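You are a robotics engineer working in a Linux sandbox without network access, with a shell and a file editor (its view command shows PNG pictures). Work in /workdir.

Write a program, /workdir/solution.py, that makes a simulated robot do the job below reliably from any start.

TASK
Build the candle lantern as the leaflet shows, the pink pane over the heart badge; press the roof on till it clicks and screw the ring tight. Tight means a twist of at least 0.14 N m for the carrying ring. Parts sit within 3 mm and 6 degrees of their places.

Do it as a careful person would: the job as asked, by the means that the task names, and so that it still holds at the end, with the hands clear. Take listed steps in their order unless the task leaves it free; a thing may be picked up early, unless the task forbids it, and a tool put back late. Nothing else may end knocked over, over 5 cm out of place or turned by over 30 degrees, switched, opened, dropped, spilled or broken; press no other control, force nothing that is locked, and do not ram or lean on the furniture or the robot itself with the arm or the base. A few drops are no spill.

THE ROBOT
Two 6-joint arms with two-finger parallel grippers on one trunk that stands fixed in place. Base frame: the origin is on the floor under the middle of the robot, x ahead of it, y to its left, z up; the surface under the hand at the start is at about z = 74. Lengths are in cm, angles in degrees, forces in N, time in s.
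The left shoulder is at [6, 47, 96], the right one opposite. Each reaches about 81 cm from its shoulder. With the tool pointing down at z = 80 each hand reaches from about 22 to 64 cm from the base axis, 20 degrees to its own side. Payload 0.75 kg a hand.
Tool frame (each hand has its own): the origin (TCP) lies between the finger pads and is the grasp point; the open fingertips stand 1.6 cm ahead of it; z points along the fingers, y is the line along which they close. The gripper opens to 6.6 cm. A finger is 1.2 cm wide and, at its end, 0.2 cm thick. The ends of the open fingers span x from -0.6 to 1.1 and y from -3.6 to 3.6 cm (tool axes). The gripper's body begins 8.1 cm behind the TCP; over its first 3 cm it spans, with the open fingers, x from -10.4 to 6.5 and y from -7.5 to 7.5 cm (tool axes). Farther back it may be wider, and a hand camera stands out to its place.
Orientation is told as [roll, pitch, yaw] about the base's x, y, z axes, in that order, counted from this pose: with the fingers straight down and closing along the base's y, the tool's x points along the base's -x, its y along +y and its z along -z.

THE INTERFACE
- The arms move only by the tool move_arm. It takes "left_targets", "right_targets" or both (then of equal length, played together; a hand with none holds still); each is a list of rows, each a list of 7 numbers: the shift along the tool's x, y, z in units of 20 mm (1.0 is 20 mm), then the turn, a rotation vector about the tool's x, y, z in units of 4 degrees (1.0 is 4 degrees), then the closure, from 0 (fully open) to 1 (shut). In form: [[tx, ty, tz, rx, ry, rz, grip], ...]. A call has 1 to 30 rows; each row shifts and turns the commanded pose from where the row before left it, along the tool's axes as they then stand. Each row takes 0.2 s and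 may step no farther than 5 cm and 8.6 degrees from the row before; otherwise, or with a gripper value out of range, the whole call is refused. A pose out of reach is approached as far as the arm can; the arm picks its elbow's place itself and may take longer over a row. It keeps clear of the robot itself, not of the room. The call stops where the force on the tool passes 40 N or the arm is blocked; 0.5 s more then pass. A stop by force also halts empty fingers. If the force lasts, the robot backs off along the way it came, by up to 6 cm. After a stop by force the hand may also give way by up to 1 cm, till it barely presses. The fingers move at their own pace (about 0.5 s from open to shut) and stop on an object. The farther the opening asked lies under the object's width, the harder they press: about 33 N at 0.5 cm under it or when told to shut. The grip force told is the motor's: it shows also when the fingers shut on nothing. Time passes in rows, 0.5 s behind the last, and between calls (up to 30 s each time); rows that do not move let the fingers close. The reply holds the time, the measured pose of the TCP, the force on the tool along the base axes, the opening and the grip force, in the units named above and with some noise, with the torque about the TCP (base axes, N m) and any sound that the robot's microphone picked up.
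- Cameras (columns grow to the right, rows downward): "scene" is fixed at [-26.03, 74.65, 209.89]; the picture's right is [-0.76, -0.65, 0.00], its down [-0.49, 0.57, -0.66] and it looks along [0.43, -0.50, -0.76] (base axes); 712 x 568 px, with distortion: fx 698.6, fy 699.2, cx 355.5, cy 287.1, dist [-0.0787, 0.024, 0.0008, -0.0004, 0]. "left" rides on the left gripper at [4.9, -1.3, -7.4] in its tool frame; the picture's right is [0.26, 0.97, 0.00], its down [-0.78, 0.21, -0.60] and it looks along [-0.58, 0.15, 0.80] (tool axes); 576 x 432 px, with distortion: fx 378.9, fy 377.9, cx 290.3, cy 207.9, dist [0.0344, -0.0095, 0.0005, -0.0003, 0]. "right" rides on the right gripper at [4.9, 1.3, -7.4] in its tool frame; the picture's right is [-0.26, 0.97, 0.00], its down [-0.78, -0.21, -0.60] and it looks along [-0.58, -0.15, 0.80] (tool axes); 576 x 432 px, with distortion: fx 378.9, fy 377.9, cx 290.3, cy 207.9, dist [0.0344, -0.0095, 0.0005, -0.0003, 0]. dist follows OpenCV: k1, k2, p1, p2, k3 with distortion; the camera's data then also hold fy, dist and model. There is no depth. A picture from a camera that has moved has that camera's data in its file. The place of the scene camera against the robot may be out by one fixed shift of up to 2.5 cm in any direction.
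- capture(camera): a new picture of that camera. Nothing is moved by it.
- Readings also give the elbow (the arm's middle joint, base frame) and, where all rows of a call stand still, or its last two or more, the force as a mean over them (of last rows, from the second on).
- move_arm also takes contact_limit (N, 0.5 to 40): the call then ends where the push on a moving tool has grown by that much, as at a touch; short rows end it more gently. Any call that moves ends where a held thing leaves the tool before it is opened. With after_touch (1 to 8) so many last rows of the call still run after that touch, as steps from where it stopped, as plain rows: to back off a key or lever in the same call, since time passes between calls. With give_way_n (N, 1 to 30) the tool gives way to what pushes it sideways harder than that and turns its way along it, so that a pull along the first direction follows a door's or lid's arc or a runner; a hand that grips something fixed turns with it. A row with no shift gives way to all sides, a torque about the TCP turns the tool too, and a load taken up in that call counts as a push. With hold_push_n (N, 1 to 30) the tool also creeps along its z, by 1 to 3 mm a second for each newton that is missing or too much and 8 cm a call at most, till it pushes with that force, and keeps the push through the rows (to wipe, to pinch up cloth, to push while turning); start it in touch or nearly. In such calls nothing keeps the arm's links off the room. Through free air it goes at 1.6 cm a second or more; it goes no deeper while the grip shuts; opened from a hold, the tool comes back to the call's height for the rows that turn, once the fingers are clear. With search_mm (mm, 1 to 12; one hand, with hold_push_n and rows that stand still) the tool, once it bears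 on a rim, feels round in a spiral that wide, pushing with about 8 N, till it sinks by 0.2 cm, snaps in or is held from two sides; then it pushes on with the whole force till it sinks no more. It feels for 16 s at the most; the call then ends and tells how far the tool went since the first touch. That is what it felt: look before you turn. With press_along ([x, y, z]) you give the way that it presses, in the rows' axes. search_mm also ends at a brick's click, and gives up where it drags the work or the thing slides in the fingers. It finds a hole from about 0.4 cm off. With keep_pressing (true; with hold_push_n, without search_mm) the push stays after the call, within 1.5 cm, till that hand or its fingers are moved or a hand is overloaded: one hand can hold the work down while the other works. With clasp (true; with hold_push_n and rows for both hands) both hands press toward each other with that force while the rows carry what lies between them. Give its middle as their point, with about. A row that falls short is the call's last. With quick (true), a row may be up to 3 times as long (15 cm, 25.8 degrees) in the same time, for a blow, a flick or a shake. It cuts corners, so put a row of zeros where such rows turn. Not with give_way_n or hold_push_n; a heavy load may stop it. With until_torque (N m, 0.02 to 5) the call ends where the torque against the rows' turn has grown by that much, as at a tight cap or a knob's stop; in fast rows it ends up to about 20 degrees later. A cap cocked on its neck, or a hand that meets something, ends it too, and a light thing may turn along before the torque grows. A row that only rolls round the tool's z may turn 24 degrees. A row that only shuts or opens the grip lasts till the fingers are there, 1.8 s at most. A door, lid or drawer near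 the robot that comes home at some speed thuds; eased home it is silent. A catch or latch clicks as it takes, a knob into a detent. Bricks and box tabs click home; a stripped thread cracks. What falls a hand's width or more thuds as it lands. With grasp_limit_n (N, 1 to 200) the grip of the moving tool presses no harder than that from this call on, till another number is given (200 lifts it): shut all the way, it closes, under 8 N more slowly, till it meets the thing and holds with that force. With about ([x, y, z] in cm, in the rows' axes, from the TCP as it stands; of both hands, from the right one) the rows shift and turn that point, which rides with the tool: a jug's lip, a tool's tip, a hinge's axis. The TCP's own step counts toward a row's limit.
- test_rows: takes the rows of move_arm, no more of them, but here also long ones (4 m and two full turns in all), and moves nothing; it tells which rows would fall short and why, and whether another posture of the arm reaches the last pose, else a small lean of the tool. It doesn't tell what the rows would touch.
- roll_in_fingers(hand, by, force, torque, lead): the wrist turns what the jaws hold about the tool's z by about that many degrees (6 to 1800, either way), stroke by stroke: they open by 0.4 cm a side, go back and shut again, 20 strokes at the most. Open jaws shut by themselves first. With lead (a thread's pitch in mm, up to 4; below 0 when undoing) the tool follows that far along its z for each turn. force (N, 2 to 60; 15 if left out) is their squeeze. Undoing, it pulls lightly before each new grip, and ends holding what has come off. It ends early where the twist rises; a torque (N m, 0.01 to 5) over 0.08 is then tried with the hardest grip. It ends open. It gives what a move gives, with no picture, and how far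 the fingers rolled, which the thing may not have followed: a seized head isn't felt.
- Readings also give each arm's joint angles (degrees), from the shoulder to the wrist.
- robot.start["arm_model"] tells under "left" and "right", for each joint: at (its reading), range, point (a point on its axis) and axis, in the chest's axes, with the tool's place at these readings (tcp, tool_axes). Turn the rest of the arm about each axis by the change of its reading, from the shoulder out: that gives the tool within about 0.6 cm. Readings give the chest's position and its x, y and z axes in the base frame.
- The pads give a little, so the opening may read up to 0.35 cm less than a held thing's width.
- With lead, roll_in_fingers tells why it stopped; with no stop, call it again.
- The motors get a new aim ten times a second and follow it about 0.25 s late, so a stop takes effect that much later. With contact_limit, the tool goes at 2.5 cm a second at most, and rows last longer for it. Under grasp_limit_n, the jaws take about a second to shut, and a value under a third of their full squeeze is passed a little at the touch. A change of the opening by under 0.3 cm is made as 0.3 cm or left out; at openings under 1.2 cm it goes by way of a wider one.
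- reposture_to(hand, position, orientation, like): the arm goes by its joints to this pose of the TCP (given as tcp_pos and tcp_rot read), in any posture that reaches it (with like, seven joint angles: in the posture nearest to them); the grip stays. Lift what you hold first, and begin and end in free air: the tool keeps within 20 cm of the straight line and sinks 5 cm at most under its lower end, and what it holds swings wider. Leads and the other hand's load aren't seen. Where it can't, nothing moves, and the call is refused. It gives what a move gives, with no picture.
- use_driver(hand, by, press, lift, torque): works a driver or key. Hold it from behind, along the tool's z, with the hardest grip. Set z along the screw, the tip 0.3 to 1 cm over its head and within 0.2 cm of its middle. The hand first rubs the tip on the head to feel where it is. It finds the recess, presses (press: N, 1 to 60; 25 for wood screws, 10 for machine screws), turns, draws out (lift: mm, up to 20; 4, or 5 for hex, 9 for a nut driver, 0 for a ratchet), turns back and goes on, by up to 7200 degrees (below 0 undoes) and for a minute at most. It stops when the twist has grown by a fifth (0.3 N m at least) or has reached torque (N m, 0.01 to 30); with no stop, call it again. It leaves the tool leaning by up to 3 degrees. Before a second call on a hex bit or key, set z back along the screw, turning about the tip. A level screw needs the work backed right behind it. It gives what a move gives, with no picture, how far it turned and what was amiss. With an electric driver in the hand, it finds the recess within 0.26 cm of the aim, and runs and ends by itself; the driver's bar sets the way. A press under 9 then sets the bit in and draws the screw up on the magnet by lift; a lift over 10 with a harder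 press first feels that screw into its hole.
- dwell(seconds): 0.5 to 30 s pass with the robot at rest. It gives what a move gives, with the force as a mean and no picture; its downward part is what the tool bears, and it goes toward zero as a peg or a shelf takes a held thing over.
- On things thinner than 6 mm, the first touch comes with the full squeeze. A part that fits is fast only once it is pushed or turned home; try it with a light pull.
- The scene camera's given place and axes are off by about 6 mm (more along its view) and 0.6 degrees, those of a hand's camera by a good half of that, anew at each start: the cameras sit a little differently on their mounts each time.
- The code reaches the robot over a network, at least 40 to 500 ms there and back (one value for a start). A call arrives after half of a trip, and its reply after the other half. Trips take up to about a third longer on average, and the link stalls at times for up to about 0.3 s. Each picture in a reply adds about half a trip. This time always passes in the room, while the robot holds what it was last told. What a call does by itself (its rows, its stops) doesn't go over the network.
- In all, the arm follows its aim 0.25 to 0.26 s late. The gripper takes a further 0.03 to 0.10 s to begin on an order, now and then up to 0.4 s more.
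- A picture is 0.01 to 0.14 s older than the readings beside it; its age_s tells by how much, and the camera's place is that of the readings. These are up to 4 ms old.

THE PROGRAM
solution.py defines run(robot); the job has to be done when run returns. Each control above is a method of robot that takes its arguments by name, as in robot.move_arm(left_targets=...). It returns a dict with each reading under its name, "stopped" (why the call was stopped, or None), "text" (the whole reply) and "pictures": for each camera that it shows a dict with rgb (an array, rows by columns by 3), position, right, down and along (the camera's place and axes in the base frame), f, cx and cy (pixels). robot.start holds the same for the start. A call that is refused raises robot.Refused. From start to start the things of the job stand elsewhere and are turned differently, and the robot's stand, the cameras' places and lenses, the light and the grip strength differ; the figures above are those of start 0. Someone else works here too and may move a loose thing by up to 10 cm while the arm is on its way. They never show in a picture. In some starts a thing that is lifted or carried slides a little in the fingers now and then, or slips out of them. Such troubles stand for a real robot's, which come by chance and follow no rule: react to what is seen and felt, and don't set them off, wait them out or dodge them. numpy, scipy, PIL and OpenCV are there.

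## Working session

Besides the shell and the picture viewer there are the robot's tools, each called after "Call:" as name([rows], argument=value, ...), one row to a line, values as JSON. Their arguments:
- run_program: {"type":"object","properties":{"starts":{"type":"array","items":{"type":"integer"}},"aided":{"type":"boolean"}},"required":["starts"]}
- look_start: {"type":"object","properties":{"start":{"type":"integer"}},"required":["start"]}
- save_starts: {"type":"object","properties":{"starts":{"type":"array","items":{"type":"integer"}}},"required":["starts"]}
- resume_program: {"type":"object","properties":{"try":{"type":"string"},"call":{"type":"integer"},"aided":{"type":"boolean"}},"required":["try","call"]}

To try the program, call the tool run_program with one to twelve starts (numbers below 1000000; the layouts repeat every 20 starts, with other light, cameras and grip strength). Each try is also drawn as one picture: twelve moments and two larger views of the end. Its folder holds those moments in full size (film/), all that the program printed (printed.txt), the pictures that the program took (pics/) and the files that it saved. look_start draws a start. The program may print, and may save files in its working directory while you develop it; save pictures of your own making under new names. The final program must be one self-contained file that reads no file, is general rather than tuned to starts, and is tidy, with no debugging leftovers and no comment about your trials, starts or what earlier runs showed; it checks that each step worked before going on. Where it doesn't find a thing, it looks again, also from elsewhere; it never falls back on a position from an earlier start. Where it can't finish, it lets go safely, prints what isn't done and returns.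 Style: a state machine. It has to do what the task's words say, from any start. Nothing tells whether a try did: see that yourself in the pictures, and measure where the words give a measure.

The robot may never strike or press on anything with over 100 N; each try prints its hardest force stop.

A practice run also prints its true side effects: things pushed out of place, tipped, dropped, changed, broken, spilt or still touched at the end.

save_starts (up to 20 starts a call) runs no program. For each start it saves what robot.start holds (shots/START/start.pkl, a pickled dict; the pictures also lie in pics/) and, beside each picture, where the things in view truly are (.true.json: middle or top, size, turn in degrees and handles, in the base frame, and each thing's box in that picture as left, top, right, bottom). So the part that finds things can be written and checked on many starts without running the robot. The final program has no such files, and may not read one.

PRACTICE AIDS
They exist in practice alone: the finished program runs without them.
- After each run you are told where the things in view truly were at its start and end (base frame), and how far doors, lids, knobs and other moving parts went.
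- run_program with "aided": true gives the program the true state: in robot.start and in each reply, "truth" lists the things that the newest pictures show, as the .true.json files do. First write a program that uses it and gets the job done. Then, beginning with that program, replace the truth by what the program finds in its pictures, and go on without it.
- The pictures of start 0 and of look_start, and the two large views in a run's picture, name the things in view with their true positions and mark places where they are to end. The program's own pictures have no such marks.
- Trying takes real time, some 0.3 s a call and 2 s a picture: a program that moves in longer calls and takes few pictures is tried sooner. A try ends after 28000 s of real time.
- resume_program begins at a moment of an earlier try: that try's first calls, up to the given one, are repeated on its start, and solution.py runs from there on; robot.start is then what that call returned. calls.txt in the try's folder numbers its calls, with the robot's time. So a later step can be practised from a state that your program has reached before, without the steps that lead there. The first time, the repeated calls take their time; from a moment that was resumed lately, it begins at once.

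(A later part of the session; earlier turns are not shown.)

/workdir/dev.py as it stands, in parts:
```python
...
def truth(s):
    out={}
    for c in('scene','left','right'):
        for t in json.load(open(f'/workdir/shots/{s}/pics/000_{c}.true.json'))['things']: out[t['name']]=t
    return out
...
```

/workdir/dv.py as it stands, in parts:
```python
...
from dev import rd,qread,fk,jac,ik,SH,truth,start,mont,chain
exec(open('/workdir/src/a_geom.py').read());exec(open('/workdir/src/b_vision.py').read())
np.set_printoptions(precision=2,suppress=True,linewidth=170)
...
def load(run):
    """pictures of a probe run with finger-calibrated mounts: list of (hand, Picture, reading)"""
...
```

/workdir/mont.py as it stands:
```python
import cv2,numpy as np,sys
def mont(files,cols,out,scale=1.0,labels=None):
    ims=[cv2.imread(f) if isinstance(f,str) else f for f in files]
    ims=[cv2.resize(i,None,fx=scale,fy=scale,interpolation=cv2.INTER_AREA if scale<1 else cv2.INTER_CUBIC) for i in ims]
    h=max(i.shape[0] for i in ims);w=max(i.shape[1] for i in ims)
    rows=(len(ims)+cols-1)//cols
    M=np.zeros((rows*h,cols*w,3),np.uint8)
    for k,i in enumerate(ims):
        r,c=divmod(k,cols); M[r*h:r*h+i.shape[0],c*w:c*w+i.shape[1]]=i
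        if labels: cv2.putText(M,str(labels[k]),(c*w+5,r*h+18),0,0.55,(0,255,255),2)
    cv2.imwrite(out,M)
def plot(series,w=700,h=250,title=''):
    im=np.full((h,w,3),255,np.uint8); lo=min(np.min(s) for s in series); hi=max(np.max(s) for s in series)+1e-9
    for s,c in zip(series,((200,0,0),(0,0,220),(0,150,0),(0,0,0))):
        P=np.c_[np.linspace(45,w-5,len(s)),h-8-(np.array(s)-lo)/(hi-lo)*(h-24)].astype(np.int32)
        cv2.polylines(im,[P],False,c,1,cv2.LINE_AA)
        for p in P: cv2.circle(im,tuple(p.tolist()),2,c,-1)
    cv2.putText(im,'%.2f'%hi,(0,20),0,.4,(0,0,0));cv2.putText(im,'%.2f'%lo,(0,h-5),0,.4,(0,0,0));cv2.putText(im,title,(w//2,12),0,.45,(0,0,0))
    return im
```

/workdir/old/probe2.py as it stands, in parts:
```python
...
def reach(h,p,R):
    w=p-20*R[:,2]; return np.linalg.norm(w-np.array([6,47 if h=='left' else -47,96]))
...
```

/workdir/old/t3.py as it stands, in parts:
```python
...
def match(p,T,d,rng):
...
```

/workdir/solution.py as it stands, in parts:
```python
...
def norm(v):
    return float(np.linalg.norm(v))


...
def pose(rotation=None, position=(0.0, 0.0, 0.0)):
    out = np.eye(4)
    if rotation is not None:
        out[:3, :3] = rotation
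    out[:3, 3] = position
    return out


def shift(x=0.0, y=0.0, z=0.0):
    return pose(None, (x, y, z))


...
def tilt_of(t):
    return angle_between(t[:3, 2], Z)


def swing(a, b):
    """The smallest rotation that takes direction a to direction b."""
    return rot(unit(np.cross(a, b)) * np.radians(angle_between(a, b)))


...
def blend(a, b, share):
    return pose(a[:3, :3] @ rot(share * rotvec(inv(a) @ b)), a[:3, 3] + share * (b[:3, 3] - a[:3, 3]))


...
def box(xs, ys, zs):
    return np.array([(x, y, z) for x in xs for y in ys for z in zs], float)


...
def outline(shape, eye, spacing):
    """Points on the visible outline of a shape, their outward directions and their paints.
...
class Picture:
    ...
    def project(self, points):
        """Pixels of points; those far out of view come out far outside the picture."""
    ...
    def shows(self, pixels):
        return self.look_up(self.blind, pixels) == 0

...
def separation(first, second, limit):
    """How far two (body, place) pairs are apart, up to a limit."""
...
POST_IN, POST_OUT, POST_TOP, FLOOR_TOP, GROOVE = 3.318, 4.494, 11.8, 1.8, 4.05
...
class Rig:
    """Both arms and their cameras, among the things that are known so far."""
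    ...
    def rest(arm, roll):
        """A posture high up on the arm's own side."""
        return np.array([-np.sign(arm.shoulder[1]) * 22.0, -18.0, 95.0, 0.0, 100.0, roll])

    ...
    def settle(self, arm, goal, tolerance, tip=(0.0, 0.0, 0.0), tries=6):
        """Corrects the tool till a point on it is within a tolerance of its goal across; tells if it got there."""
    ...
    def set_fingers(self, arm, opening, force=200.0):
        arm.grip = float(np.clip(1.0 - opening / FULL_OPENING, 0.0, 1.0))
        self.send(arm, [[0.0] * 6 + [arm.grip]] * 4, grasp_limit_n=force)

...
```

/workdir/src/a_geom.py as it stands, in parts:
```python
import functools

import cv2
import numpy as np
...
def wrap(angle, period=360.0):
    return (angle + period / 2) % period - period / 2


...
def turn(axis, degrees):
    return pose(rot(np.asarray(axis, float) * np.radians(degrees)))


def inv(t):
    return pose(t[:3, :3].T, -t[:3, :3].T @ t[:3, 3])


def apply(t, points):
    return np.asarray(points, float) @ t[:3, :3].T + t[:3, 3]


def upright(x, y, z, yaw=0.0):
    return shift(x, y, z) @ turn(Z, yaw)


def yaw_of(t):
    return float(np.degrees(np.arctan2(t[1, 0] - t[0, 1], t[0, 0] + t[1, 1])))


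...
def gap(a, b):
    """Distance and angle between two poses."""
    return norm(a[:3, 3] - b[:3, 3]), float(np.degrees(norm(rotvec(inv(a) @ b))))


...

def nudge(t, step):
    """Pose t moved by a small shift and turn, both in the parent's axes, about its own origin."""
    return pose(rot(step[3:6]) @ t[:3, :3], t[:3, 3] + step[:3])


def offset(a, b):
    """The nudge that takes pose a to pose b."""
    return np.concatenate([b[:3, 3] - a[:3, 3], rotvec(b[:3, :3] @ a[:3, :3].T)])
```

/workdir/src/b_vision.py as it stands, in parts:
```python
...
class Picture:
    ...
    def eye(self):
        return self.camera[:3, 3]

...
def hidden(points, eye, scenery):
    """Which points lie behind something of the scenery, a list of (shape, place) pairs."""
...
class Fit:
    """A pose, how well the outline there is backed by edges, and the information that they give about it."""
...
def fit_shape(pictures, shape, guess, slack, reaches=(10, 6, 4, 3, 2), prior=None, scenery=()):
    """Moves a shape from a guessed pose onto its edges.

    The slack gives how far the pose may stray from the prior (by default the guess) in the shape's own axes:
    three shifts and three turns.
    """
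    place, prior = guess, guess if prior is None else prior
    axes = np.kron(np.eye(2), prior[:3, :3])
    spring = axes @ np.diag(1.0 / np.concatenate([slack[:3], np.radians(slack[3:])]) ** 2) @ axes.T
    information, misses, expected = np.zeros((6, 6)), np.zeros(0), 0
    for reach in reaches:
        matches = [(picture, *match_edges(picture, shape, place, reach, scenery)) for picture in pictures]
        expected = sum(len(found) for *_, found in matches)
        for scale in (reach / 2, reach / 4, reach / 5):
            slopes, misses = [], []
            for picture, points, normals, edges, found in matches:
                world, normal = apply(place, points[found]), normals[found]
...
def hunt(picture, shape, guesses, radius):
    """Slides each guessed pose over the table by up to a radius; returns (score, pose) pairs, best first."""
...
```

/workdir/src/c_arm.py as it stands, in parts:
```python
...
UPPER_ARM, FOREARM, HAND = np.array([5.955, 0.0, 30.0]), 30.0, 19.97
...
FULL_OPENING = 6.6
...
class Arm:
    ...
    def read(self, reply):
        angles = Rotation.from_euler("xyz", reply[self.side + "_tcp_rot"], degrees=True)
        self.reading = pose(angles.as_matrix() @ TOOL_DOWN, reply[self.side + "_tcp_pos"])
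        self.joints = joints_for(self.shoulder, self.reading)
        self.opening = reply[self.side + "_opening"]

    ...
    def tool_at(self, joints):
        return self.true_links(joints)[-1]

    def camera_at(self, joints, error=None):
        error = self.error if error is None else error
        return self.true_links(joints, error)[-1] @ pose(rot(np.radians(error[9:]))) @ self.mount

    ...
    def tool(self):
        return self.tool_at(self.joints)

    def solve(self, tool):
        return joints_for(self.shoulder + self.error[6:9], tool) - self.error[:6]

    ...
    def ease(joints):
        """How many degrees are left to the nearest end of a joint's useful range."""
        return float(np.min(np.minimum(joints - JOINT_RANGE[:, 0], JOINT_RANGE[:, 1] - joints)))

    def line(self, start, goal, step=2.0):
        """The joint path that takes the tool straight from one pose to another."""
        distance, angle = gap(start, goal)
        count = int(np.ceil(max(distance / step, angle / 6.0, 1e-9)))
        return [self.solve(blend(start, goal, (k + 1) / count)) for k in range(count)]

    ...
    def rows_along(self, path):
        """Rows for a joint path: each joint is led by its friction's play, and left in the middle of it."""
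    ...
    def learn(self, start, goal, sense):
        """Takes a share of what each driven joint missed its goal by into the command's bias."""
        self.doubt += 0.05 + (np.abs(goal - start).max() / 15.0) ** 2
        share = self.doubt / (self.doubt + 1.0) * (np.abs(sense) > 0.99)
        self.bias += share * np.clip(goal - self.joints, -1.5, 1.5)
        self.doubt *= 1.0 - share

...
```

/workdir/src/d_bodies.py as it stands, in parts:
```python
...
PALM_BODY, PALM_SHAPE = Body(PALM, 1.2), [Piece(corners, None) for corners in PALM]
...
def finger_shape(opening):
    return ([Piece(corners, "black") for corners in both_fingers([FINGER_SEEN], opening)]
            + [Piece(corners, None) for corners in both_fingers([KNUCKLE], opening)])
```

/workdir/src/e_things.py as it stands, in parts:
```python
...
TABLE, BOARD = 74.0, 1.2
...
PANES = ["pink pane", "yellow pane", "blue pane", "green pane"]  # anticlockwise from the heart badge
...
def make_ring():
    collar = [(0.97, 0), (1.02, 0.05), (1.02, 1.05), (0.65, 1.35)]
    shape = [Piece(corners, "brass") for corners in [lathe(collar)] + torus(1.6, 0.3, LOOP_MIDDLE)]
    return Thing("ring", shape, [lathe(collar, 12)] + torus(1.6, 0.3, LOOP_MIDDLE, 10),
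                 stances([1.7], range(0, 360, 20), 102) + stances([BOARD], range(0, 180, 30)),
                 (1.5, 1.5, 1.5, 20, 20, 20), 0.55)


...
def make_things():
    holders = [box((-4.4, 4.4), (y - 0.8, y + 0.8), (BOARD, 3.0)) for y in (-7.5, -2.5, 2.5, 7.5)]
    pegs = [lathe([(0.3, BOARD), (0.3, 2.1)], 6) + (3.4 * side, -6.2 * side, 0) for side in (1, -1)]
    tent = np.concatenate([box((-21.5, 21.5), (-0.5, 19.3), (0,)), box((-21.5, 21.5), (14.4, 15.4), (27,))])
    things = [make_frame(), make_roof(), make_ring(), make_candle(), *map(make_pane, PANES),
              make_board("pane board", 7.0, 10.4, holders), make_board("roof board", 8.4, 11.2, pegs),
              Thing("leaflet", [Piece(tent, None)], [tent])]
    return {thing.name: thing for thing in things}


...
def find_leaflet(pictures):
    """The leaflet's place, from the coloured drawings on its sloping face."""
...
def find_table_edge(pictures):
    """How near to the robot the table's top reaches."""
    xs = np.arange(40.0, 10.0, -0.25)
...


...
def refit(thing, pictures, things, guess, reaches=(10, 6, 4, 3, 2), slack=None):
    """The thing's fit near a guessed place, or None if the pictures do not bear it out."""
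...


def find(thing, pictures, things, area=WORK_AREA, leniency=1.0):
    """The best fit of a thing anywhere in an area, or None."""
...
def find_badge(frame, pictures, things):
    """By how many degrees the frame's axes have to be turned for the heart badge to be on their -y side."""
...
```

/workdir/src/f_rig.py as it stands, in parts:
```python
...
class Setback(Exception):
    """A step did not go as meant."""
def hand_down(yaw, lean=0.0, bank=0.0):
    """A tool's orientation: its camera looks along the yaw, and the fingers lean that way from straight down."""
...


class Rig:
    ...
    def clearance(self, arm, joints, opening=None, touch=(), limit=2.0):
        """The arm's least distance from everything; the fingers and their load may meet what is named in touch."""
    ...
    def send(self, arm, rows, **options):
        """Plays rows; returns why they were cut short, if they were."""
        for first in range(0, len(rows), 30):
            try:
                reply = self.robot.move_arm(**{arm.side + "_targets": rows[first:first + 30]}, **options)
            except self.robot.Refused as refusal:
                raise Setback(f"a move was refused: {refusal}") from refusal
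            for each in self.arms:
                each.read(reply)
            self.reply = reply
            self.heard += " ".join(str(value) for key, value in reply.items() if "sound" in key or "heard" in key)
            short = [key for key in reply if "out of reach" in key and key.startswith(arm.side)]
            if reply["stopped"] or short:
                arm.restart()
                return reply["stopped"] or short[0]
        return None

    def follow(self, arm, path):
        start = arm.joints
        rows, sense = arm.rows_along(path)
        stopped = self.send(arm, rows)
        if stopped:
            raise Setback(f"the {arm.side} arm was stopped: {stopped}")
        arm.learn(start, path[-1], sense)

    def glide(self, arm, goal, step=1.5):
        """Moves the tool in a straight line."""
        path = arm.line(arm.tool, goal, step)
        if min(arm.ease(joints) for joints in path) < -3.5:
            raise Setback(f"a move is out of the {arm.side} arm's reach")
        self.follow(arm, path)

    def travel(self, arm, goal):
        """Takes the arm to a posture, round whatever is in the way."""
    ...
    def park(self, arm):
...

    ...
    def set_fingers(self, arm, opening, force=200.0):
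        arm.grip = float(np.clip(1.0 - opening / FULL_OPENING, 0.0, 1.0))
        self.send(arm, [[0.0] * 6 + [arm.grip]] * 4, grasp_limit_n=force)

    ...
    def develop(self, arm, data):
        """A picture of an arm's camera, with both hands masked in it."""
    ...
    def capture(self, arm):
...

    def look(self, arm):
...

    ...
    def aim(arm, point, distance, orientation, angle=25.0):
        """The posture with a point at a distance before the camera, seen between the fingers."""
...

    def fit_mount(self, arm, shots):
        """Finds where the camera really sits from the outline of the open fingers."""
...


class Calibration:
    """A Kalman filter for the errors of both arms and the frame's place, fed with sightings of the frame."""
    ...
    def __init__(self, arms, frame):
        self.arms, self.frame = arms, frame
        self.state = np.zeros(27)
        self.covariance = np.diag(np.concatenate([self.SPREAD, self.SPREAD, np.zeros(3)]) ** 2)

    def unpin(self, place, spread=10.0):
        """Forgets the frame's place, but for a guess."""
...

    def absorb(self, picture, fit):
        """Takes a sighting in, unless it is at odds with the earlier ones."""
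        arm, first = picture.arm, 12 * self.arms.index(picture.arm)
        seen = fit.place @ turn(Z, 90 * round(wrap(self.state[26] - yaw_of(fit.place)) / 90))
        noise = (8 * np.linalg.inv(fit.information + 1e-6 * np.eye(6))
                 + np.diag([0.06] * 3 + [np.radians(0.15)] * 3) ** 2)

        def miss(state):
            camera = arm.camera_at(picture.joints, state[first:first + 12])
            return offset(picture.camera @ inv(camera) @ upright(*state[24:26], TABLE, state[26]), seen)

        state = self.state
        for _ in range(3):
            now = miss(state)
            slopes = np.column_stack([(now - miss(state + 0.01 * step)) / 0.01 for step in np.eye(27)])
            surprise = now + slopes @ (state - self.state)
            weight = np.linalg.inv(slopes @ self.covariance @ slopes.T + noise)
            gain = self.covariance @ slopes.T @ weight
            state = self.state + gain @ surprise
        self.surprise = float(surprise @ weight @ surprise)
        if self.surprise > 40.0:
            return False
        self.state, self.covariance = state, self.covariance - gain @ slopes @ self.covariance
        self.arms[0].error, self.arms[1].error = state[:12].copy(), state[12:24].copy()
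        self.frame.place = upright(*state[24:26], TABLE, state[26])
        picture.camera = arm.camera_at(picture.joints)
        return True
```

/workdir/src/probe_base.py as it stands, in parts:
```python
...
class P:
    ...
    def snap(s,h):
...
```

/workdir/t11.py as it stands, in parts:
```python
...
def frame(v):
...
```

```bash
cd /workdir && sed -i 's/(1.5, 1.5, 1.5, 20, 20, 20), 0.55)/(1.5, 1.5, 1.5, 20, 20, 20), 0.42)/' src/e_things.py && python - <<'E'
s=open('src/f_rig.py').read()
s=s.replace('''    def follow(self, arm, path):
        start = arm.joints
        rows, sense = arm.rows_along(path)
        stopped = self.send(arm, rows)
        if stopped:
            raise Setback(f"the {arm.side} arm was stopped: {stopped}")
        arm.learn(start, path[-1], sense)

    def glide(self, arm, goal, step=1.5):
        """Moves the tool in a straight line."""
        path = arm.line(arm.tool, goal, step)
        if min(arm.ease(joints) for joints in path) < -3.5:
            raise Setback(f"a move is out of the {arm.side} arm's reach")
        self.follow(arm, path)
''','''    def follow(self, arm, path, free=True):
        """Plays a joint path; a free one is expected to touch nothing."""
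        start = arm.joints
        rows, sense = arm.rows_along(path)
        stopped = self.send(arm, rows)
        if stopped:
            raise Setback(f"the {arm.side} arm was stopped: {stopped}")
        if free:
            arm.learn(start, path[-1], sense)

    def glide(self, arm, goal, step=1.5, free=True, start=None):
        """Moves the tool in a straight line."""
        path = arm.line(arm.tool if start is None else start, goal, step)
        if min(arm.ease(joints) for joints in path) < -3.5:
            raise Setback(f"a move is out of the {arm.side} arm's reach")
        self.follow(arm, path, free)
''')
s=s.replace('''[[0.0] * 6 + [arm.grip]] * 4, grasp_limit_n=force)''','''[[0.0] * 6 + [arm.grip]] * 2, grasp_limit_n=force)''')
s=s.replace('''            self.reply = reply
''','''            self.reply = reply
            if arm.load:
                arm.load.place = arm.tool @ arm.hold
''')
open('src/f_rig.py','w').write(s)
E
cat > src/g_eyes.py <<'E'


def bearing(arm, point):
    """The direction from an arm's shoulder to a point."""
    return float(np.degrees(np.arctan2(point[1] - arm.shoulder[1], point[0] - arm.shoulder[0])))


class Eyes:
    """Takes the hand cameras where they see what is needed, and keeps the things' places up to date."""

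    def __init__(self, rig):
        self.rig, self.things, self.frame = rig, rig.things, rig.things["frame"]
        self.calibration = Calibration(rig.arms, self.frame)
        self.table_edge = None

    def view(self, arm, point, yaw, lean, distance, of=None):
        """A picture of a point from about the given direction, or None where the arm finds no place for that."""
        rig, other, options = self.rig, self.rig.other(arm), []
        for farther, turned, leaned, bank in itertools.product((0, 5, 11), (0, -20, 20, -40, 40), (0, -15, 15, 30),
                                                               (0, -20, 20)):
            joints = rig.aim(arm, point, distance + farther, hand_down(yaw + turned, lean + leaned, bank))
            if arm.ease(joints) > 5 and arm.tool_at(joints)[0, 3] > 12:
                options.append((2 * farther + abs(turned) / 2 + abs(leaned) + abs(bank), joints))
        scenery = [(thing.shape, thing.place) for thing in self.things.values()
                   if thing.place is not None and thing not in (of, other.load)]
        scenery.append((PALM_SHAPE + finger_shape(round(other.opening, 2)), other.tool))
        tries = 0
        for _, joints in sorted(options, key=lambda option: option[0]):
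            if hidden(point[None], arm.camera_at(joints)[:3, 3], scenery)[0] or rig.clearance(arm, joints, limit=3) < 2.5:
                continue
            try:
                rig.travel(arm, joints)
                return rig.look(arm)
            except Setback as setback:
                debug("view failed", setback)  # DBG
                tries += 1
                if tries > 5:
                    break
        return None

    def sweep(self, arm):
        """Wide pictures of the table, one after the other."""
        side = np.sign(arm.shoulder[1])
        for x, y, distance, yaw, lean in ((42, 24, 50, 0, -5), (44, 2, 45, -30, 10), (34, 12, 44, -85, -8),
                                          (36, 33, 38, 10, -10), (48, 20, 36, -20, 10), (28, 20, 38, -50, -10)):
            point, orientation = np.array([x, y * side, TABLE]), hand_down(yaw * side, lean)
            try:
                self.rig.travel(arm, self.rig.aim(arm, point, distance, orientation, 22.0))
            except Setback:
                continue
            yield self.rig.capture(arm)

    def survey(self):
        """Learns the cameras' mounts and the arms' errors, and where everything is."""
        rig, shots = self.rig, {}
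        for arm in rig.arms:
            rig.park(arm)
        for arm in rig.arms:
            shots[arm] = list(itertools.islice(self.sweep(arm), 4))
            rig.park(arm)
            rig.fit_mount(arm, shots[arm])
        pictures = [rig.develop(arm, data) for arm in rig.arms for data in shots[arm]]
        self.anchor(pictures)
        self.place_all(pictures)
        pictures += self.circle_frame(rig.left) + self.circle_frame(rig.right)
        self.place_all(pictures)
        self.orient_frame(pictures)

    def place_all(self, pictures):
        for picture in pictures:
            picture.camera = picture.arm.camera_at(picture.joints)
        self.table_edge = find_table_edge(pictures)
        self.things["leaflet"].place = find_leaflet(pictures)
        for name in ["pane board", "roof board", "roof", *PANES, "candle", "ring"]:
            fit = find(self.things[name], pictures, self.things, leniency=0.75)
            self.things[name].place = fit.place if fit else None

    # -- The frame, which everything else is measured by

    def anchor(self, pictures):
        """Finds the frame afresh, in the place that most of the pictures agree on."""
        self.frame.place = None
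        fits = [(picture, find(self.frame, [picture], self.things, (18, 66, -30, 30))) for picture in pictures]
        fits = [(picture, fit) for picture, fit in fits if fit and fit.matched > 120]
        if not fits:
            raise Setback("the frame is not in sight")
        _, best = max(fits, key=lambda a: sum(fit.matched for _, fit in fits if gap(a[1].place, fit.place)[0] < 8)
                      + a[1].matched)
        self.calibration.unpin(best.place)
        for picture, fit in sorted(fits, key=lambda pair: -pair[1].matched):
            if gap(best.place, fit.place)[0] < 8:
                self.calibration.absorb(picture, fit)
                debug("anchor", picture.arm.side, fit.matched, fit.support, self.calibration.surprise)  # DBG

    def sight_frame(self, picture, radius=0.0):
        """Feeds the frame's outline in a picture into the calibration; tells if it was where it is thought to be."""
        guess = self.frame.place
        if radius:
            guesses = [guess @ turn(Z, yaw) for yaw in (0, -10, 10)]
            guess = next(iter(hunt(picture, self.frame.shape, guesses, radius)), (0, guess))[1]
        fit = refit(self.frame, [picture], self.things, guess, (14, 10, 6, 4, 2), (3, 3, 2, 5, 5, 20))
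        taken = bool(fit) and fit.matched > 120 and self.calibration.absorb(picture, fit)
        debug("sight", picture.arm.side, fit and (fit.matched, fit.support), self.calibration.surprise, taken)  # DBG
        return taken

    def circle_frame(self, arm, angles=((0, 15), (70, 0), (-70, 0), (-150, -40))):
        """Pictures of the frame from several sides."""
        pictures, side = [], np.sign(arm.shoulder[1])
        for yaw, lean in angles:
            point = apply(self.frame.place, 3 * Z)
            picture = self.view(arm, point, bearing(arm, point) + side * yaw, lean, 30, self.frame)
            if picture and self.sight_frame(picture, 2.5):
                pictures.append(picture)
        self.rig.park(arm)
        if not pictures:
            raise Setback("the frame is not where it was")
        return pictures

    def orient_frame(self, pictures):
        """Turns the frame's axes by the heart badge, looking at one side after the other till that is seen."""
        for quarter in range(5):
            angle = find_badge(self.frame, pictures, self.things)
            if angle is not None:
                self.calibration.turn_frame(angle)
                return
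            side = self.frame.place @ turn(Z, 90 * quarter)
            for arm in self.rig.arms:
                picture = self.view(arm, apply(side, (0, -5.5, 1)), yaw_of(side) + 90, 0, 26, self.frame)
                if picture:
                    self.sight_frame(picture)
                    pictures.append(picture)
                    self.rig.park(arm)
                    break
        raise Setback("the heart badge is not in sight")

    def refind_frame(self):
        arms = [arm for arm in self.rig.arms if not arm.load]
        pictures = []
        for arm in arms:
            pictures += [self.rig.develop(arm, data) for data in itertools.islice(self.sweep(arm), 1, 3)]
            self.rig.park(arm)
        before = self.frame.place
        self.anchor(pictures)
        for arm in arms:
            pictures += self.circle_frame(arm, ((0, 15), (-70, 0)))
        self.orient_frame(pictures)

    # -- The parts

    def inspect(self, arm, thing):
        """Refines a thing's place from close by, or forgets it if the thing is not there."""
        point, distance = thing.middle, 12 + 2.4 * float(thing.body.half.max())
        pictures = [self.view(arm, point, bearing(arm, point) + yaw, lean, distance + 3, thing)
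                    for yaw, lean in ((-35, 0), (40, 15))]
        pictures = [picture for picture in pictures if picture]
        fit = find(thing, pictures, self.things, np.repeat(point[:2], 2) + (-6, 6, -6, 6)) if pictures else None
        fit = fit and refit(thing, pictures, self.things, fit.place, (5, 4, 3, 3))
        debug("inspect", thing.name, len(pictures), fit and (fit.support, fit.matched, fit.place))  # DBG
        thing.place = fit.place if fit else None
        return bool(fit)

    def locate(self, arm, thing):
        """Finds a thing exactly: where it was last seen, or else anywhere on the table."""
        if thing.place is not None and self.inspect(arm, thing):
            return
        for looker in (arm, self.rig.other(arm)):
            pictures = []
            for data in self.sweep(looker):
                pictures.append(self.rig.develop(looker, data))
                fit = find(thing, pictures, self.things, leniency=0.75)
                if fit:
                    thing.place = fit.place
                    if looker is not arm:
                        self.rig.park(looker)
                    if self.inspect(arm, thing):
                        return
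            self.rig.park(looker)
        raise Setback(f"the {thing.name} is not to be found")

    def gauge(self, arm, pictures, slack):
        """Measures the held thing against the frame, and corrects its pose in the fingers by that."""
        thing, expected = arm.load, arm.tool @ arm.hold
        thing.place, frame_slack = expected, np.array([0.2, 0.2, 0.15, 0.4, 0.4, 0.8])
        axes = np.kron(np.eye(2), expected[:3, :3])
        information, pull, seen = axes @ np.diag(1 / in_radians(slack) ** 2) @ axes.T, np.zeros(6), 0
        for picture in pictures:
            base = refit(self.frame, [picture], self.things, self.frame.place, (10, 6, 4, 3, 2), frame_slack)
            if base is None and picture.arm is not arm:
                raise Setback("the frame is not where it was")
            base = base or Fit(self.frame.place, 0.0, 0, np.zeros((6, 6)))
            to_view = base.place @ inv(self.frame.place)
            fit = refit(thing, [picture], self.things, to_view @ expected, (12, 8, 5, 3, 2), slack)
            debug("gauge", picture.arm.side, base.matched, base.support, offset(self.frame.place, base.place) * [10, 10, 10, 57, 57, 57], fit and (fit.matched, fit.support, offset(expected, inv(to_view) @ fit.place) * [10, 10, 10, 57, 57, 57]))  # DBG
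            snap("gauge", picture, [(self.frame, base.place), (thing, fit.place if fit else to_view @ expected)])  # DBG
            if fit:
                lever = np.eye(6)
                lever[:3, 3:] = np.cross(np.eye(3), expected[:3, 3] - self.frame.place[:3, 3]).T
                doubt = lever @ np.linalg.inv(base.information / 8 + np.diag(1 / in_radians(frame_slack) ** 2)) @ lever.T
                weight = fit.information / 8 @ np.linalg.inv(np.eye(6) + doubt @ fit.information / 8)
                information, seen = information + weight, seen + 1
                pull += weight @ offset(expected, inv(to_view) @ fit.place)
        if not seen:
            raise Setback(f"the {thing.name} is not seen in the fingers")
        step = np.linalg.solve(information, pull)
        debug("gauged", step * [10, 10, 10, 57, 57, 57], np.sqrt(np.diag(np.linalg.inv(information))) * [10, 10, 10, 57, 57, 57])  # DBG
        thing.place = nudge(expected, step)
        arm.hold = inv(arm.tool) @ thing.place
        return step
E
python - <<'E'
s=open('/workdir/src/a_geom.py').read()
s=s.replace("import functools\n","import functools\nimport itertools\n")
s=s.replace('''def nudge(t, step):''','''def in_radians(step):
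    return np.concatenate([step[:3], np.radians(step[3:])])


def nudge(t, step):''')
open('/workdir/src/a_geom.py','w').write(s)
s=open('/workdir/src/b_vision.py').read()
s=s.replace("np.diag(1.0 / np.concatenate([slack[:3], np.radians(slack[3:])]) ** 2)","np.diag(1.0 / in_radians(slack) ** 2)")
open('/workdir/src/b_vision.py','w').write(s)
s=open('/workdir/src/f_rig.py').read()
s=s.replace('''    def absorb(self, picture, fit):''','''    def turn_frame(self, angle):
        self.state[26] = wrap(self.state[26] + angle)
        self.frame.place = upright(*self.state[24:26], TABLE, self.state[26])

    def absorb(self, picture, fit):''')
s=s.replace("        self.state = np.zeros(27)\n","        self.state, self.surprise = np.zeros(27), 0.0\n")
open('/workdir/src/f_rig.py','w').write(s)
E
grep -n "" t1.txt | sed -n 1,4p | cut -c1-300; ls shots/0 shots/0/pics 2>/dev/null; sed -n 1,12p runs/008_start0/calls.txt | cut -c1-200
```

```text
1:--- 0 [29.87, 19.09, 109.1] [33.43, -11.17, 99.82] [-0.01, -0.02, 96.01] [-26.03  74.65 209.89]
2:   lantern frame [36.9, 5.3, 79.9] [10.0, 10.2, 11.8] -138.0 0 [74.0, 85.8] {}
3:   cream lantern candle [30.0, -27.0, 78.1] [3.8, 3.8, 5.8] -127.0 0 [75.2, 81.0] {}
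4:   pink pane [45.1, 24.0, 80.3] [7.3, 0.3, 10.0] -76.0 0 [75.3, 85.3] {}
shots/0:
pics
start.pkl

shots/0/pics:
000_left.json
000_left.png
000_left.true.json
000_right.json
000_right.png
000_right.true.json
000_scene.json
000_scene.png
000_scene.true.json
1 2.6 s move_arm
2 5.9 s move_arm
3 8.6 s move_arm
4 8.7 s capture
5 11.0 s move_arm
6 11.2 s capture
7 14.5 s move_arm
8 14.6 s capture
9 17.9 s move_arm
10 20.7 s move_arm
11 20.8 s capture
12 23.1 s move_arm
```

```bash
cd /workdir && cat > src/h_hands.py <<'E'


# ----------------------------------------------------------------------------------------------
# Taking, carrying and fitting things
# ----------------------------------------------------------------------------------------------
class Grasp:
    """A pose of the tool in a thing's axes, the width that the fingers then hold, and how wide they open for it."""

    def __init__(self, tool, width, opening, cost=0.0):
        self.tool, self.width, self.opening, self.cost = tool, width, opening, cost


def strain(arm, tools):
    """How awkward the worst of some tool poses is for an arm; infinite out of its reach."""
    ease = min(arm.ease(arm.solve(tool)) for tool in tools)
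    return max(30.0 - ease, 0.0) ** 2 / 20 if ease > 2.0 else np.inf


class Hands:
    APPROACH = 5.0

    def __init__(self, rig, eyes):
        self.rig, self.eyes, self.things = rig, eyes, rig.things

    def room(self, arm, thing, grasp, place, backs=(0.0, 2.0, APPROACH)):
        """The least room that the open hand has on its way to or from a grasp."""
        was, thing.place = thing.place, place
        room = min(self.rig.clearance(arm, arm.solve(place @ grasp.tool @ shift(z=-back)), grasp.opening, limit=0.8)
                   for back in backs)
        thing.place = was
        return room

    def choose(self, arm, thing, grasps, places, lift, room=0.25):
        """The easiest grasp that both takes the thing and leaves it at one of the places, and that place."""
        options = []
        for grasp in grasps:
            taking = strain(arm, [thing.place @ grasp.tool, thing.place @ grasp.tool @ shift(z=-self.APPROACH)])
            if np.isfinite(taking):
                options += [(grasp.cost + taking + strain(arm, [place @ grasp.tool, shift(z=lift) @ place @ grasp.tool]),
                             grasp, place) for place in places]
        fits = functools.lru_cache(None)(lambda grasp: self.room(arm, thing, grasp, thing.place) > room)
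        for cost, grasp, place in sorted(options, key=lambda option: option[0]):
            if np.isfinite(cost) and fits(grasp) and self.room(arm, thing, grasp, place) > room:
                debug("chosen", thing.name, cost, grasp.tool, grasp.width)  # DBG
                return grasp, place
        return None, None

    def take(self, arm, thing, grasp):
        """Closes the fingers on a thing, after a last look at it from close by."""
        rig = self.rig
        rig.set_fingers(arm, grasp.opening)
        rig.travel(arm, arm.solve(thing.place @ grasp.tool @ shift(z=-self.APPROACH)))
        picture = rig.look(arm)
        fit = refit(thing, [picture], self.things, thing.place, (14, 10, 6, 4), (0.2, 0.2, 0.15, 1.0, 1.0, 1.5))
        snap("take", picture, [(thing, fit.place if fit else thing.place)])  # DBG
        debug("last look", thing.name, fit and (fit.support, fit.matched, offset(thing.place, fit.place) * [10, 10, 10, 57, 57, 57]))  # DBG
        if fit is None:
            raise Setback(f"the {thing.name} is no longer where it was")
        goal = fit.place @ grasp.tool
        rig.glide(arm, goal @ shift(z=-2.0))
        rig.glide(arm, goal, 0.7)
        rig.settle(arm, goal, 0.12, tries=3)
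        rig.set_fingers(arm, 0.0)
        debug("closed", arm.opening, grasp.width, offset(goal, arm.tool) * [10, 10, 10, 57, 57, 57])  # DBG
        if not -0.45 < arm.opening - grasp.width < 0.3 or arm.opening < 0.1:
            self.let_go(arm, grasp.opening)
            raise Setback(f"the fingers missed the {thing.name}")
        held, across = inv(fit.place) @ arm.tool, grasp.tool[:3, 1]
        held = pose(swing(held[:3, 1], across) @ held[:3, :3],
                    held[:3, 3] - across * (across @ (held[:3, 3] - grasp.tool[:3, 3])))
        arm.load, arm.hold, arm.grasp = thing, inv(held), grasp
        thing.place = arm.tool @ arm.hold

    def let_go(self, arm, opening):
        arm.load = None
        self.rig.set_fingers(arm, opening)
        self.rig.glide(arm, arm.tool @ shift(z=-self.APPROACH))

    def lift(self, arm, height):
        self.rig.glide(arm, shift(z=height) @ arm.tool, 1.0)
        self.check_hold(arm)

    @staticmethod
    def check_hold(arm):
        if arm.opening < max(arm.grasp.width - 0.6, 0.1):
            thing, arm.load = arm.load, None
            raise Setback(f"the {thing.name} has slipped out of the fingers")

    def set_down(self, arm, place):
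        """Puts the held thing on a surface and leaves it there."""
        rig, goal = self.rig, place @ inv(arm.hold)
        rig.travel(arm, arm.solve(shift(z=2.5) @ goal))
        self.check_hold(arm)
        rig.glide(arm, shift(z=0.4) @ goal, 1.0)
        rig.glide(arm, shift(z=-0.2) @ goal, 0.25, free=False)
        self.let_go(arm, arm.grasp.opening)

    def watch(self, arm, point, yaws, slack):
        """Measures the held thing against the frame with both cameras."""
        other = self.rig.other(arm)
        pictures = [self.eyes.view(other, point, yaw, 25, 28, self.eyes.frame) for yaw in yaws]
        pictures = [picture for picture in pictures if picture] + [self.rig.look(arm)]
        return self.eyes.gauge(arm, pictures, np.array(slack, float))

    def sink(self, arm, seat, height):
        """Lowers the held thing to a height over its seat; returns the height that it gets to."""
        goal = shift(z=height) @ seat @ inv(arm.hold)
        self.rig.glide(arm, goal, 0.3, free=False, start=shift(z=arm.tool[2, 3] - goal[2, 3]) @ goal)
        return arm.load.place[2, 3] - seat[2, 3]

    def enter(self, arm, seat, mouth, depth):
        """Tries to get the held thing's foot a depth past the mouth of its seat, which is at a height over that."""
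        rig, tip = self.rig, arm.hold[:3, 3]
        for _ in range(4):
            hover = shift(z=mouth + 0.25) @ seat @ inv(arm.hold)
            rig.glide(arm, hover, 0.7)
            rig.settle(arm, hover, 0.07, tip, 4)
            debug("hover", offset(shift(z=mouth) @ seat, arm.load.place)[:3] @ seat[:3, :3] * 10)  # DBG
            reached = self.sink(arm, seat, mouth - depth)
            debug("sunk", offset(shift(z=mouth) @ seat, arm.load.place)[:3] @ seat[:3, :3] * 10)  # DBG
            if reached < mouth - 0.55 * depth:
                return True
        rig.glide(arm, shift(z=1.0) @ hover)
        return False
E
cat > src/i_job.py <<'E'


# ----------------------------------------------------------------------------------------------
# The job
# ----------------------------------------------------------------------------------------------
def pane_slot(index):
    return turn(Z, 90 * index) @ shift(0, -GROOVE, FLOOR_TOP)


def pane_grasps():
    return [Grasp(shift(z=PANE_HEIGHT - 1.2) @ hand_down(yaw, lean), 0.3, 2.0, abs(lean - 15) / 5)
            for yaw in (0, 180) for lean in (-30, -20, -10, 0, 10, 20, 30, 40)]


def post_grasps():
    middle = (POST_IN + POST_OUT) / 2
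    return [Grasp(turn(Z, 90 * side) @ shift(-middle, end * middle, 5.5) @ hand_down(0, lean), POST_OUT - POST_IN, 3.2)
            for side in range(4) for end in (1, -1) for lean in (35, 45, 58)]


class Job:
    """The steps of the job as the states of a machine; each returns the next."""

    def __init__(self, robot):
        self.things = make_things()
        self.rig = Rig(robot, self.things)
        self.eyes = Eyes(self.rig)
        self.hands = Hands(self.rig, self.eyes)
        self.frame, self.left, self.right = self.things["frame"], self.rig.left, self.rig.right

    # -- Bringing the frame within reach of both hands

    def stretch(self, place):
        """How far from its shoulder a wrist has to go at the most for a frame at this place."""
        lean = np.radians(25)
        wrists = [[apply(place @ pane_slot(index), (way * HAND * np.sin(lean), 0, 19.5 + HAND * np.cos(lean)))
                   for way in (1, -1)] for index in range(4)]
        return max(np.linalg.norm(wrists - self.left.shoulder, axis=2).min(1).max(),
                   norm(apply(place, (21.5 + HAND) * Z) - self.right.shoulder))

    def frame_room(self, place):
        """How far a frame at this place is from other things and from the table's edge."""
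        room = apply(place, box((-5, 5), (-5, 5), (0,)))[:, 0].min() - self.eyes.table_edge + 1.0
        for thing in self.things.values():
            if thing is not self.frame and thing.place is not None:
                room = separation((self.frame.body, place), (thing.body, thing.place), room)
        return room

    def plan_move(self):
        """The arm, grasp and course that take the frame to the best place that it can be slid to."""
        start, yaw = self.frame.place, yaw_of(self.frame.place)
        sites = [upright(x, y, TABLE, yaw + turned) for x in np.arange(28, 48, 1.5) for y in np.arange(-16, 10, 1.5)
                 for turned in range(-45, 46, 15)]
        costs = [max(self.stretch(site), 55.0) + 0.02 * sum(gap(start, site)) for site in sites]
        least = min(self.frame_room(start) - 0.2, 0.8)
        for index in np.argsort(costs):
            site = sites[index]
            if costs[index] > self.stretch(start):
                break
            if self.frame_room(site) < 1.5:
                continue
            for bend in (0, -4, 4, -8, 8):
                middle = shift(y=bend) @ blend(start, site, 0.5)
                course = [blend(a, b, share) for a, b in ((start, middle), (middle, site))
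                          for share in np.linspace(0, 1, int(gap(a, b)[0]) + 3)[1:]]
                if all(self.frame_room(place) > least for place in course):
                    for arm in self.rig.arms[::-1]:
                        grasp, _ = self.hands.choose(arm, self.frame, [
                            grasp for grasp in post_grasps() if self.can_lead(arm, grasp, course)], [site], 0.0)
                        if grasp:
                            return arm, grasp, course
                    break
        return None

    def can_lead(self, arm, grasp, course):
        return (np.isfinite(strain(arm, [place @ grasp.tool for place in course]))
                and all(self.hands.room(arm, self.frame, grasp, place, (0.0,)) > 0.3 for place in course[::2]))

    def survey(self):
        self.eyes.survey()
        return self.bring_frame

    def bring_frame(self):
        plan = self.plan_move() if self.stretch(self.frame.place) > 56.5 else None
        if plan:
            arm, grasp, course = plan
            debug("move", arm.side, self.frame.place, course[-1], self.stretch(course[-1]))  # DBG
            self.hands.take(arm, self.frame, grasp)
            self.rig.follow(arm, [arm.solve(place @ inv(arm.hold)) for place in course], free=False)
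            self.hands.let_go(arm, grasp.opening)
            self.eyes.calibration.unpin(self.frame.place, 2.0)
            self.rig.set_fingers(arm, FULL_OPENING)
            for each in (arm, self.rig.other(arm)):
                self.eyes.circle_frame(each, ((0, 15), (70, 0), (-70, 0)))
        return self.fit_pane

    # -- The parts

    def fit_pane(self):
        index = next(k for k, name in enumerate(PANES) if self.things[name].in_frame is None)
        arm, pane, hands = self.left, self.things[PANES[index]], self.hands
        self.rig.set_fingers(arm, FULL_OPENING)
        self.eyes.locate(arm, pane)
        slots = [self.frame.place @ pane_slot(index) @ turn(Z, flip) for flip in (0, 180)]
        grasp, seat = hands.choose(arm, pane, pane_grasps(), slots, 11.0)
        if grasp is None:
            raise Setback(f"the {pane.name} is out of reach")
        hands.take(arm, pane, grasp)
        hands.lift(arm, 3.5)
        mouth = POST_TOP - FLOOR_TOP
        self.rig.travel(arm, arm.solve(shift(z=mouth + 1.5) @ seat @ inv(arm.hold)))
        self.rig.glide(arm, shift(z=mouth + 0.7) @ seat @ inv(arm.hold))
        point = apply(seat, 9.0 * Z)
        radial = bearing(self.right, point)
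        facing = radial + wrap(yaw_of(seat) + 90 - radial, 180)
        for _ in range(3):
            hands.watch(arm, point, [facing - 30, facing + 30], (0.4, 0.2, 0.4, 1.0, 4.0, 1.0))
            if hands.enter(arm, seat, mouth, 1.0):
                break
        else:
            raise Setback(f"the {pane.name} does not go into its grooves")
        self.rig.glide(arm, shift(z=1.0) @ seat @ inv(arm.hold), 0.8, free=False)
        reached = hands.sink(arm, seat, -0.5)
        debug("seated", reached)  # DBG
        hands.let_go(arm, grasp.opening)
        pane.in_frame = inv(self.frame.place) @ seat
        pane.place = seat
        return self.fit_pane if index < 3 else None


def run(robot):
    job = Job(robot)
    state = job.survey
    state = resume(job, state)  # DBG
    while state:
        checkpoint(job, state)  # DBG
        state = state()
E
cat > dev_main.py <<'E'


import pickle, os, time, traceback
np.set_printoptions(precision=2, suppress=True, linewidth=200)
LOG = []
class Counted:
    def __init__(self, robot):
        self._r, self.calls, self.t, self.truth = robot, 0, 0.0, {}
        self.start, self.Refused = robot.start, robot.Refused
    def __getattr__(self, name):
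        f = getattr(self._r, name)
        def call(**k):
            self.calls += 1
            r = f(**k)
            self.t = r.get('time_s', self.t)
            for t in r.get('truth', []): self.truth[t['name']] = t
            if r.get('stopped') or any('sound' in q or 'heard' in q or 'reach' in q for q in r): debug('REPLY', name, r.get('stopped'), {q: v for q, v in r.items() if 'sound' in q or 'heard' in q or 'reach' in q})
            if name == 'capture' and KEEP: pickle.dump(r['pictures'], open('cap_%03d.pkl' % self.calls, 'wb'))
            return r
        return call
def fmt(v):
    if isinstance(v, np.ndarray) and v.shape == (4, 4): return '<%.2f %.2f %.2f y%.1f t%.1f>' % (*v[:3, 3], yaw_of(v), tilt_of(v))
    if isinstance(v, np.ndarray): return '[' + ' '.join('%.1f' % x if abs(x) > 1e-9 else '0' for x in v.ravel()) + ']'
    if isinstance(v, (float, np.floating)): return '%.2f' % v
    if isinstance(v, (tuple, list)): return '(' + ' '.join(map(fmt, v)) + ')'
    return str(v)
def debug(*a):
    with open('dbg.txt', 'a') as f: f.write('%d %.0fs ' % (ROBOT.calls, ROBOT.t) + ' '.join(map(fmt, a)) + '\n')
def snap(tag, p, items):
    s = 1.5
    im = cv2.resize(p.raw[..., ::-1], None, fx=s, fy=s, interpolation=cv2.INTER_CUBIC); im = np.clip((im / 255.) ** .75 * 265, 0, 255).astype(np.uint8)
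    for th, T in items:
        P, O, _ = outline(th.shape, apply(inv(T), p.eye), 5 / 380)
        for u in p.project(apply(T, P)):
            if np.abs(u).max() < 3000: cv2.circle(im, tuple(np.round(((u + .5) * s - .5) * 16).astype(int).tolist()), 9, (0, 0, 255) if p.shows(u) else (255, 100, 0), -1, cv2.LINE_AA, 4)
    cv2.imwrite('s%03d_%s_%s.jpg' % (ROBOT.calls, tag, p.arm.side), im[::-1, ::-1], [1, 88])
def plain(o):
    def enc(v):
        if isinstance(v, Thing): return ('T', v.name)
        if isinstance(v, Grasp): return ('G', v.__dict__)
        return v
    ok = lambda v: isinstance(v, (np.ndarray, float, int, str, Thing, Grasp, np.floating)) or v is None or (isinstance(v, list) and all(isinstance(x, (np.ndarray, str, float)) for x in v))
    return {k: enc(v) for k, v in o.__dict__.items() if ok(v)}
def parts(job): return dict(job=job, rig=job.rig, left=job.left, right=job.right, eyes=job.eyes, cal=job.eyes.calibration, hands=job.hands)
def checkpoint(job, state):
    debug('== STATE', state.__name__)
    S = {k: plain(o) for k, o in parts(job).items()}
    S['things'] = {n: (t.place, t.in_frame) for n, t in job.things.items()}; S['state'] = state.__name__; S['calls'] = ROBOT.calls
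    S['start'] = {k: v for k, v in ROBOT.start.items()}
    if ROBOT.calls: pickle.dump(S, open('state_%d.pkl' % ROBOT.calls, 'wb'))
def restore(job, S):
    for k, o in parts(job).items():
        for a, v in S[k].items():
            if isinstance(v, tuple) and v[0] == 'T': v = job.things[v[1]]
            elif isinstance(v, tuple) and v[0] == 'G': g = Grasp(None, 0, 0); g.__dict__.update(v[1]); v = g
            setattr(o, a, v)
    for n, (p, f) in S['things'].items(): job.things[n].place, job.things[n].in_frame = p, f
def resume(job, state):
    if not RESUME: return state
    restore(job, SAVED)
    return getattr(job, RESUME_STATE or SAVED['state'])
run_job = run
def run(robot):
    global ROBOT, SAVED
    ROBOT = Counted(robot)
    if RESUME:
        SAVED = pickle.load(open(RESUME, 'rb')); ROBOT.start = SAVED['start']; ROBOT.calls = SAVED['calls']
    try: run_job(ROBOT)
    except Exception:
        debug(traceback.format_exc()); print(traceback.format_exc()[-500:])
    print('calls', ROBOT.calls, 't %.0f' % ROBOT.t)
E
cat > build.py <<'E'
"""build.py final | dev [resume.pkl [state]] [+extra.py]"""
import sys,glob
src=''.join(open(p).read() for p in sorted(glob.glob('/workdir/src/[a-z]_*.py')))
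a=sys.argv[1:]; extra=[x[1:] for x in a if x[0]=='+']; a=[x for x in a if x[0]!='+']+[None,None]
if a[0]=='final': src=''.join(l for l in src.splitlines(True) if not l.rstrip().endswith('# DBG'))
else: src+=''.join(open(x).read() for x in extra)+'\nRESUME,RESUME_STATE,KEEP=%r,%r,False\n'%(a[1] and '/workdir/'+a[1],a[2])+open('/workdir/dev_main.py').read()
compile(src,'s','exec'); open('/workdir/solution.py','w').write(src)
E
sed -i 's/self.load, self.hold = None, np.eye(4)  # the thing in the fingers, and its pose in the tool.s axes/self.load, self.grasp = None, None  # the thing in the fingers, and how it was taken\n        self.hold = np.eye(4)  # its pose in the tool'"'"'s axes/' src/c_arm.py && python build.py dev && cat > off.py <<'E'
import glob,pickle,time,re,ast,sys
from mont import mont
for f in sorted(glob.glob('/workdir/src/[a-z]_*.py')): exec(compile(open(f).read(),f,'exec'))
exec(open('/workdir/dev_main.py').read().split('run_job')[0])
def debug(*a): pass
NM={'lantern frame':'frame','lantern roof':'roof','carrying ring':'ring','cream lantern candle':'candle','lantern leaflet':'leaflet'}
def layouts():
    out={}
    for l in open('/workdir/t1.txt'):
        if l.startswith('---'): cur=out[int(l.split()[1])]={}
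        else:
            m=re.match(r'\s*([a-z ]+) (\[.*?\]) (\[.*?\]) (\S+) (\S+) (\[.*?\])',l)
            if m: cur[NM.get(m[1],m[1])]=[ast.literal_eval(m[k]) for k in range(2,7)]
    return out
def job_for(s):
    class R: start=pickle.load(open(f'/workdir/shots/{s}/start.pkl','rb'))
    job=Job(R)
    for a in job.rig.arms: a.joints=job.rig.rest(a,0.)
    for n,(c,size,yaw,tilt,ft) in layouts()[s].items():
        if n in job.things:
            t=job.things[n]; T=turn(Z,yaw)@turn(X,tilt); t.place=shift(*(c-apply(T,t.body.middle)))@T
            if n=='leaflet': t.place=upright(*c[:2],74,yaw)@shift(y=-9.65)
    return job
E
cat > p2.py <<'E'
from off import *
EDGE={0:20.2,2:18.2,4:25,6:24.5,9:29.5,12:18,14:19.5,18:19.8,1:24.2,3:24.5,5:24.5,7:24.8,10:24.8,13:20,16:24.8}
for s in range(20):
    job=job_for(s); job.eyes.table_edge=EDGE.get(s,25); t0=time.time(); p=job.plan_move()
    o='%d %s %.1f -> '%(s,fmt(job.frame.place),job.stretch(job.frame.place))
    if p: o+='%s %s %.1f n%d'%(p[0].side,fmt(p[2][-1]),job.stretch(p[2][-1]),len(p[2])); job.frame.place=p[2][-1]
    o+=' %.0fs |'%(time.time()-t0)
    for k,n in enumerate(PANES):
        if job.things[n].place is None: o+=' ?'; continue
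        g,seat=job.hands.choose(job.left,job.things[n],pane_grasps(),[job.frame.place@pane_slot(k)@turn(Z,f) for f in(0,180)],11.)
        o+=' NONE' if g is None else ' %.0f/e%.0f'%(-np.degrees(np.arcsin(g.tool[2,0])),job.left.solve(shift(z=11)@seat@g.tool)[2])
        if g: job.things[n].place=seat
    print(o,flush=True)
E
python p2.py
```

```text
0 <36.90 5.30 74.00 y-138.0 t0.0> 63.8 -> right <28.00 -1.00 74.00 y-108.0 t0.0> 54.6 n14 0s | 10/e76 10/e51 20/e64 10/e76
1 <48.70 -4.40 74.00 y151.0 t0.0> 70.4 -> right <31.00 -1.00 74.00 y166.0 t0.0> 55.9 n22 0s | 10/e71 10/e71 20/e55 20/e59
2 <31.90 -0.70 74.00 y95.0 t0.0> 58.1 -> right <28.00 -1.00 74.00 y80.0 t0.0> 55.0 n6 0s | 20/e68 10/e76 10/e75 20/e56
3 <50.20 7.90 74.00 y130.0 t0.0> 73.1 -> right <31.00 0.50 74.00 y85.0 t0.0> 57.1 n24 1s | 10/e57 10/e76 10/e75 -20/e56
4 <46.50 1.00 74.00 y162.0 t0.0> 65.8 -> right <32.50 -1.00 74.00 y162.0 t0.0> 56.6 n18 0s | 20/e78 10/e69 30/e65 20/e52
5 <54.60 -2.20 74.00 y-50.0 t0.0> 75.1 -> left <32.50 -1.00 74.00 y-20.0 t0.0> 56.6 n26 1s | 20/e56 20/e51 10/e69 10/e69
6 <45.80 -1.40 74.00 y99.0 t0.0> 65.0 -> right <31.00 -1.00 74.00 y84.0 t0.0> 56.4 n18 1s | 20/e64 10/e71 10/e70 30/e58
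7 <48.10 -3.70 74.00 y-42.0 t0.0> 71.4 -> right <32.50 -1.00 74.00 y-12.0 t0.0> 56.6 n18 0s | 20/e51 20/e56 20/e77 10/e69
8 <38.90 -0.80 74.00 y-31.0 t0.0> 61.5 -> right <31.00 0.50 74.00 y-1.0 t0.0> 57.1 n12 0s | 20/e53 10/e59 10/e75 10/e75
9 <51.60 -2.80 74.00 y-9.0 t0.0> 68.3 -> right <37.00 -1.00 74.00 y-9.0 t0.0> 58.8 n18 1s | 30/e51 30/e57 20/e69 20/e70
10 <54.60 -10.50 74.00 y-32.0 t0.0> 79.1 -> right <32.50 -2.50 74.00 y-17.0 t0.0> 56.5 n26 1s | 30/e59 30/e58 30/e82 20/e73
11 <43.60 3.30 74.00 y10.0 t0.0> 65.8 -> right <32.50 2.00 74.00 y10.0 t0.0> 59.0 n14 1s | 20/e50 10/e64 10/e76 10/e75
12 <34.00 0.60 74.00 y-107.0 t0.0> 58.6 -> right <28.00 -1.00 74.00 y-107.0 t0.0> 54.6 n10 0s | 10/e76 20/e61 20/e64 10/e76
13 <47.70 2.70 74.00 y82.0 t0.0> 67.7 -> right <28.00 -1.00 74.00 y67.0 t0.0> 54.6 n24 0s | 20/e61 10/e76 20/e84 20/e64
14 <45.40 2.60 74.00 y31.0 t0.0> 66.3 -> right <28.00 -1.00 74.00 y61.0 t0.0> 54.7 n20 0s | 20/e57 10/e75 10/e76 20/e67
15 <46.70 -0.40 74.00 y132.0 t0.0> 69.1 -> right <32.50 -1.00 74.00 y162.0 t0.0> 56.6 n18 0s | 10/e69 10/e69 20/e55 20/e52
16 <45.40 2.90 74.00 y161.0 t0.0> 66.5 -> right <32.50 -1.00 74.00 y161.0 t0.0> 56.5 n18 0s | 10/e69 10/e69 20/e56 20/e52
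17 <38.50 0.90 74.00 y-110.0 t0.0> 61.1 -> right <32.50 -1.00 74.00 y-110.0 t0.0> 56.5 n10 0s | 10/e69 -20/e56 20/e51 10/e68
18 <42.90 -11.30 74.00 y14.0 t0.0> 72.9 -> right <28.00 -10.00 74.00 y-1.0 t0.0> 64.7 n18 1s | NONE 30/e54 30/e52 20/e54
19 <40.90 -2.30 74.00 y24.0 t0.0> 65.7 -> right <31.00 -1.00 74.00 y-6.0 t0.0> 56.4 n12 1s | 20/e49 10/e50 10/e71 10/e70
```

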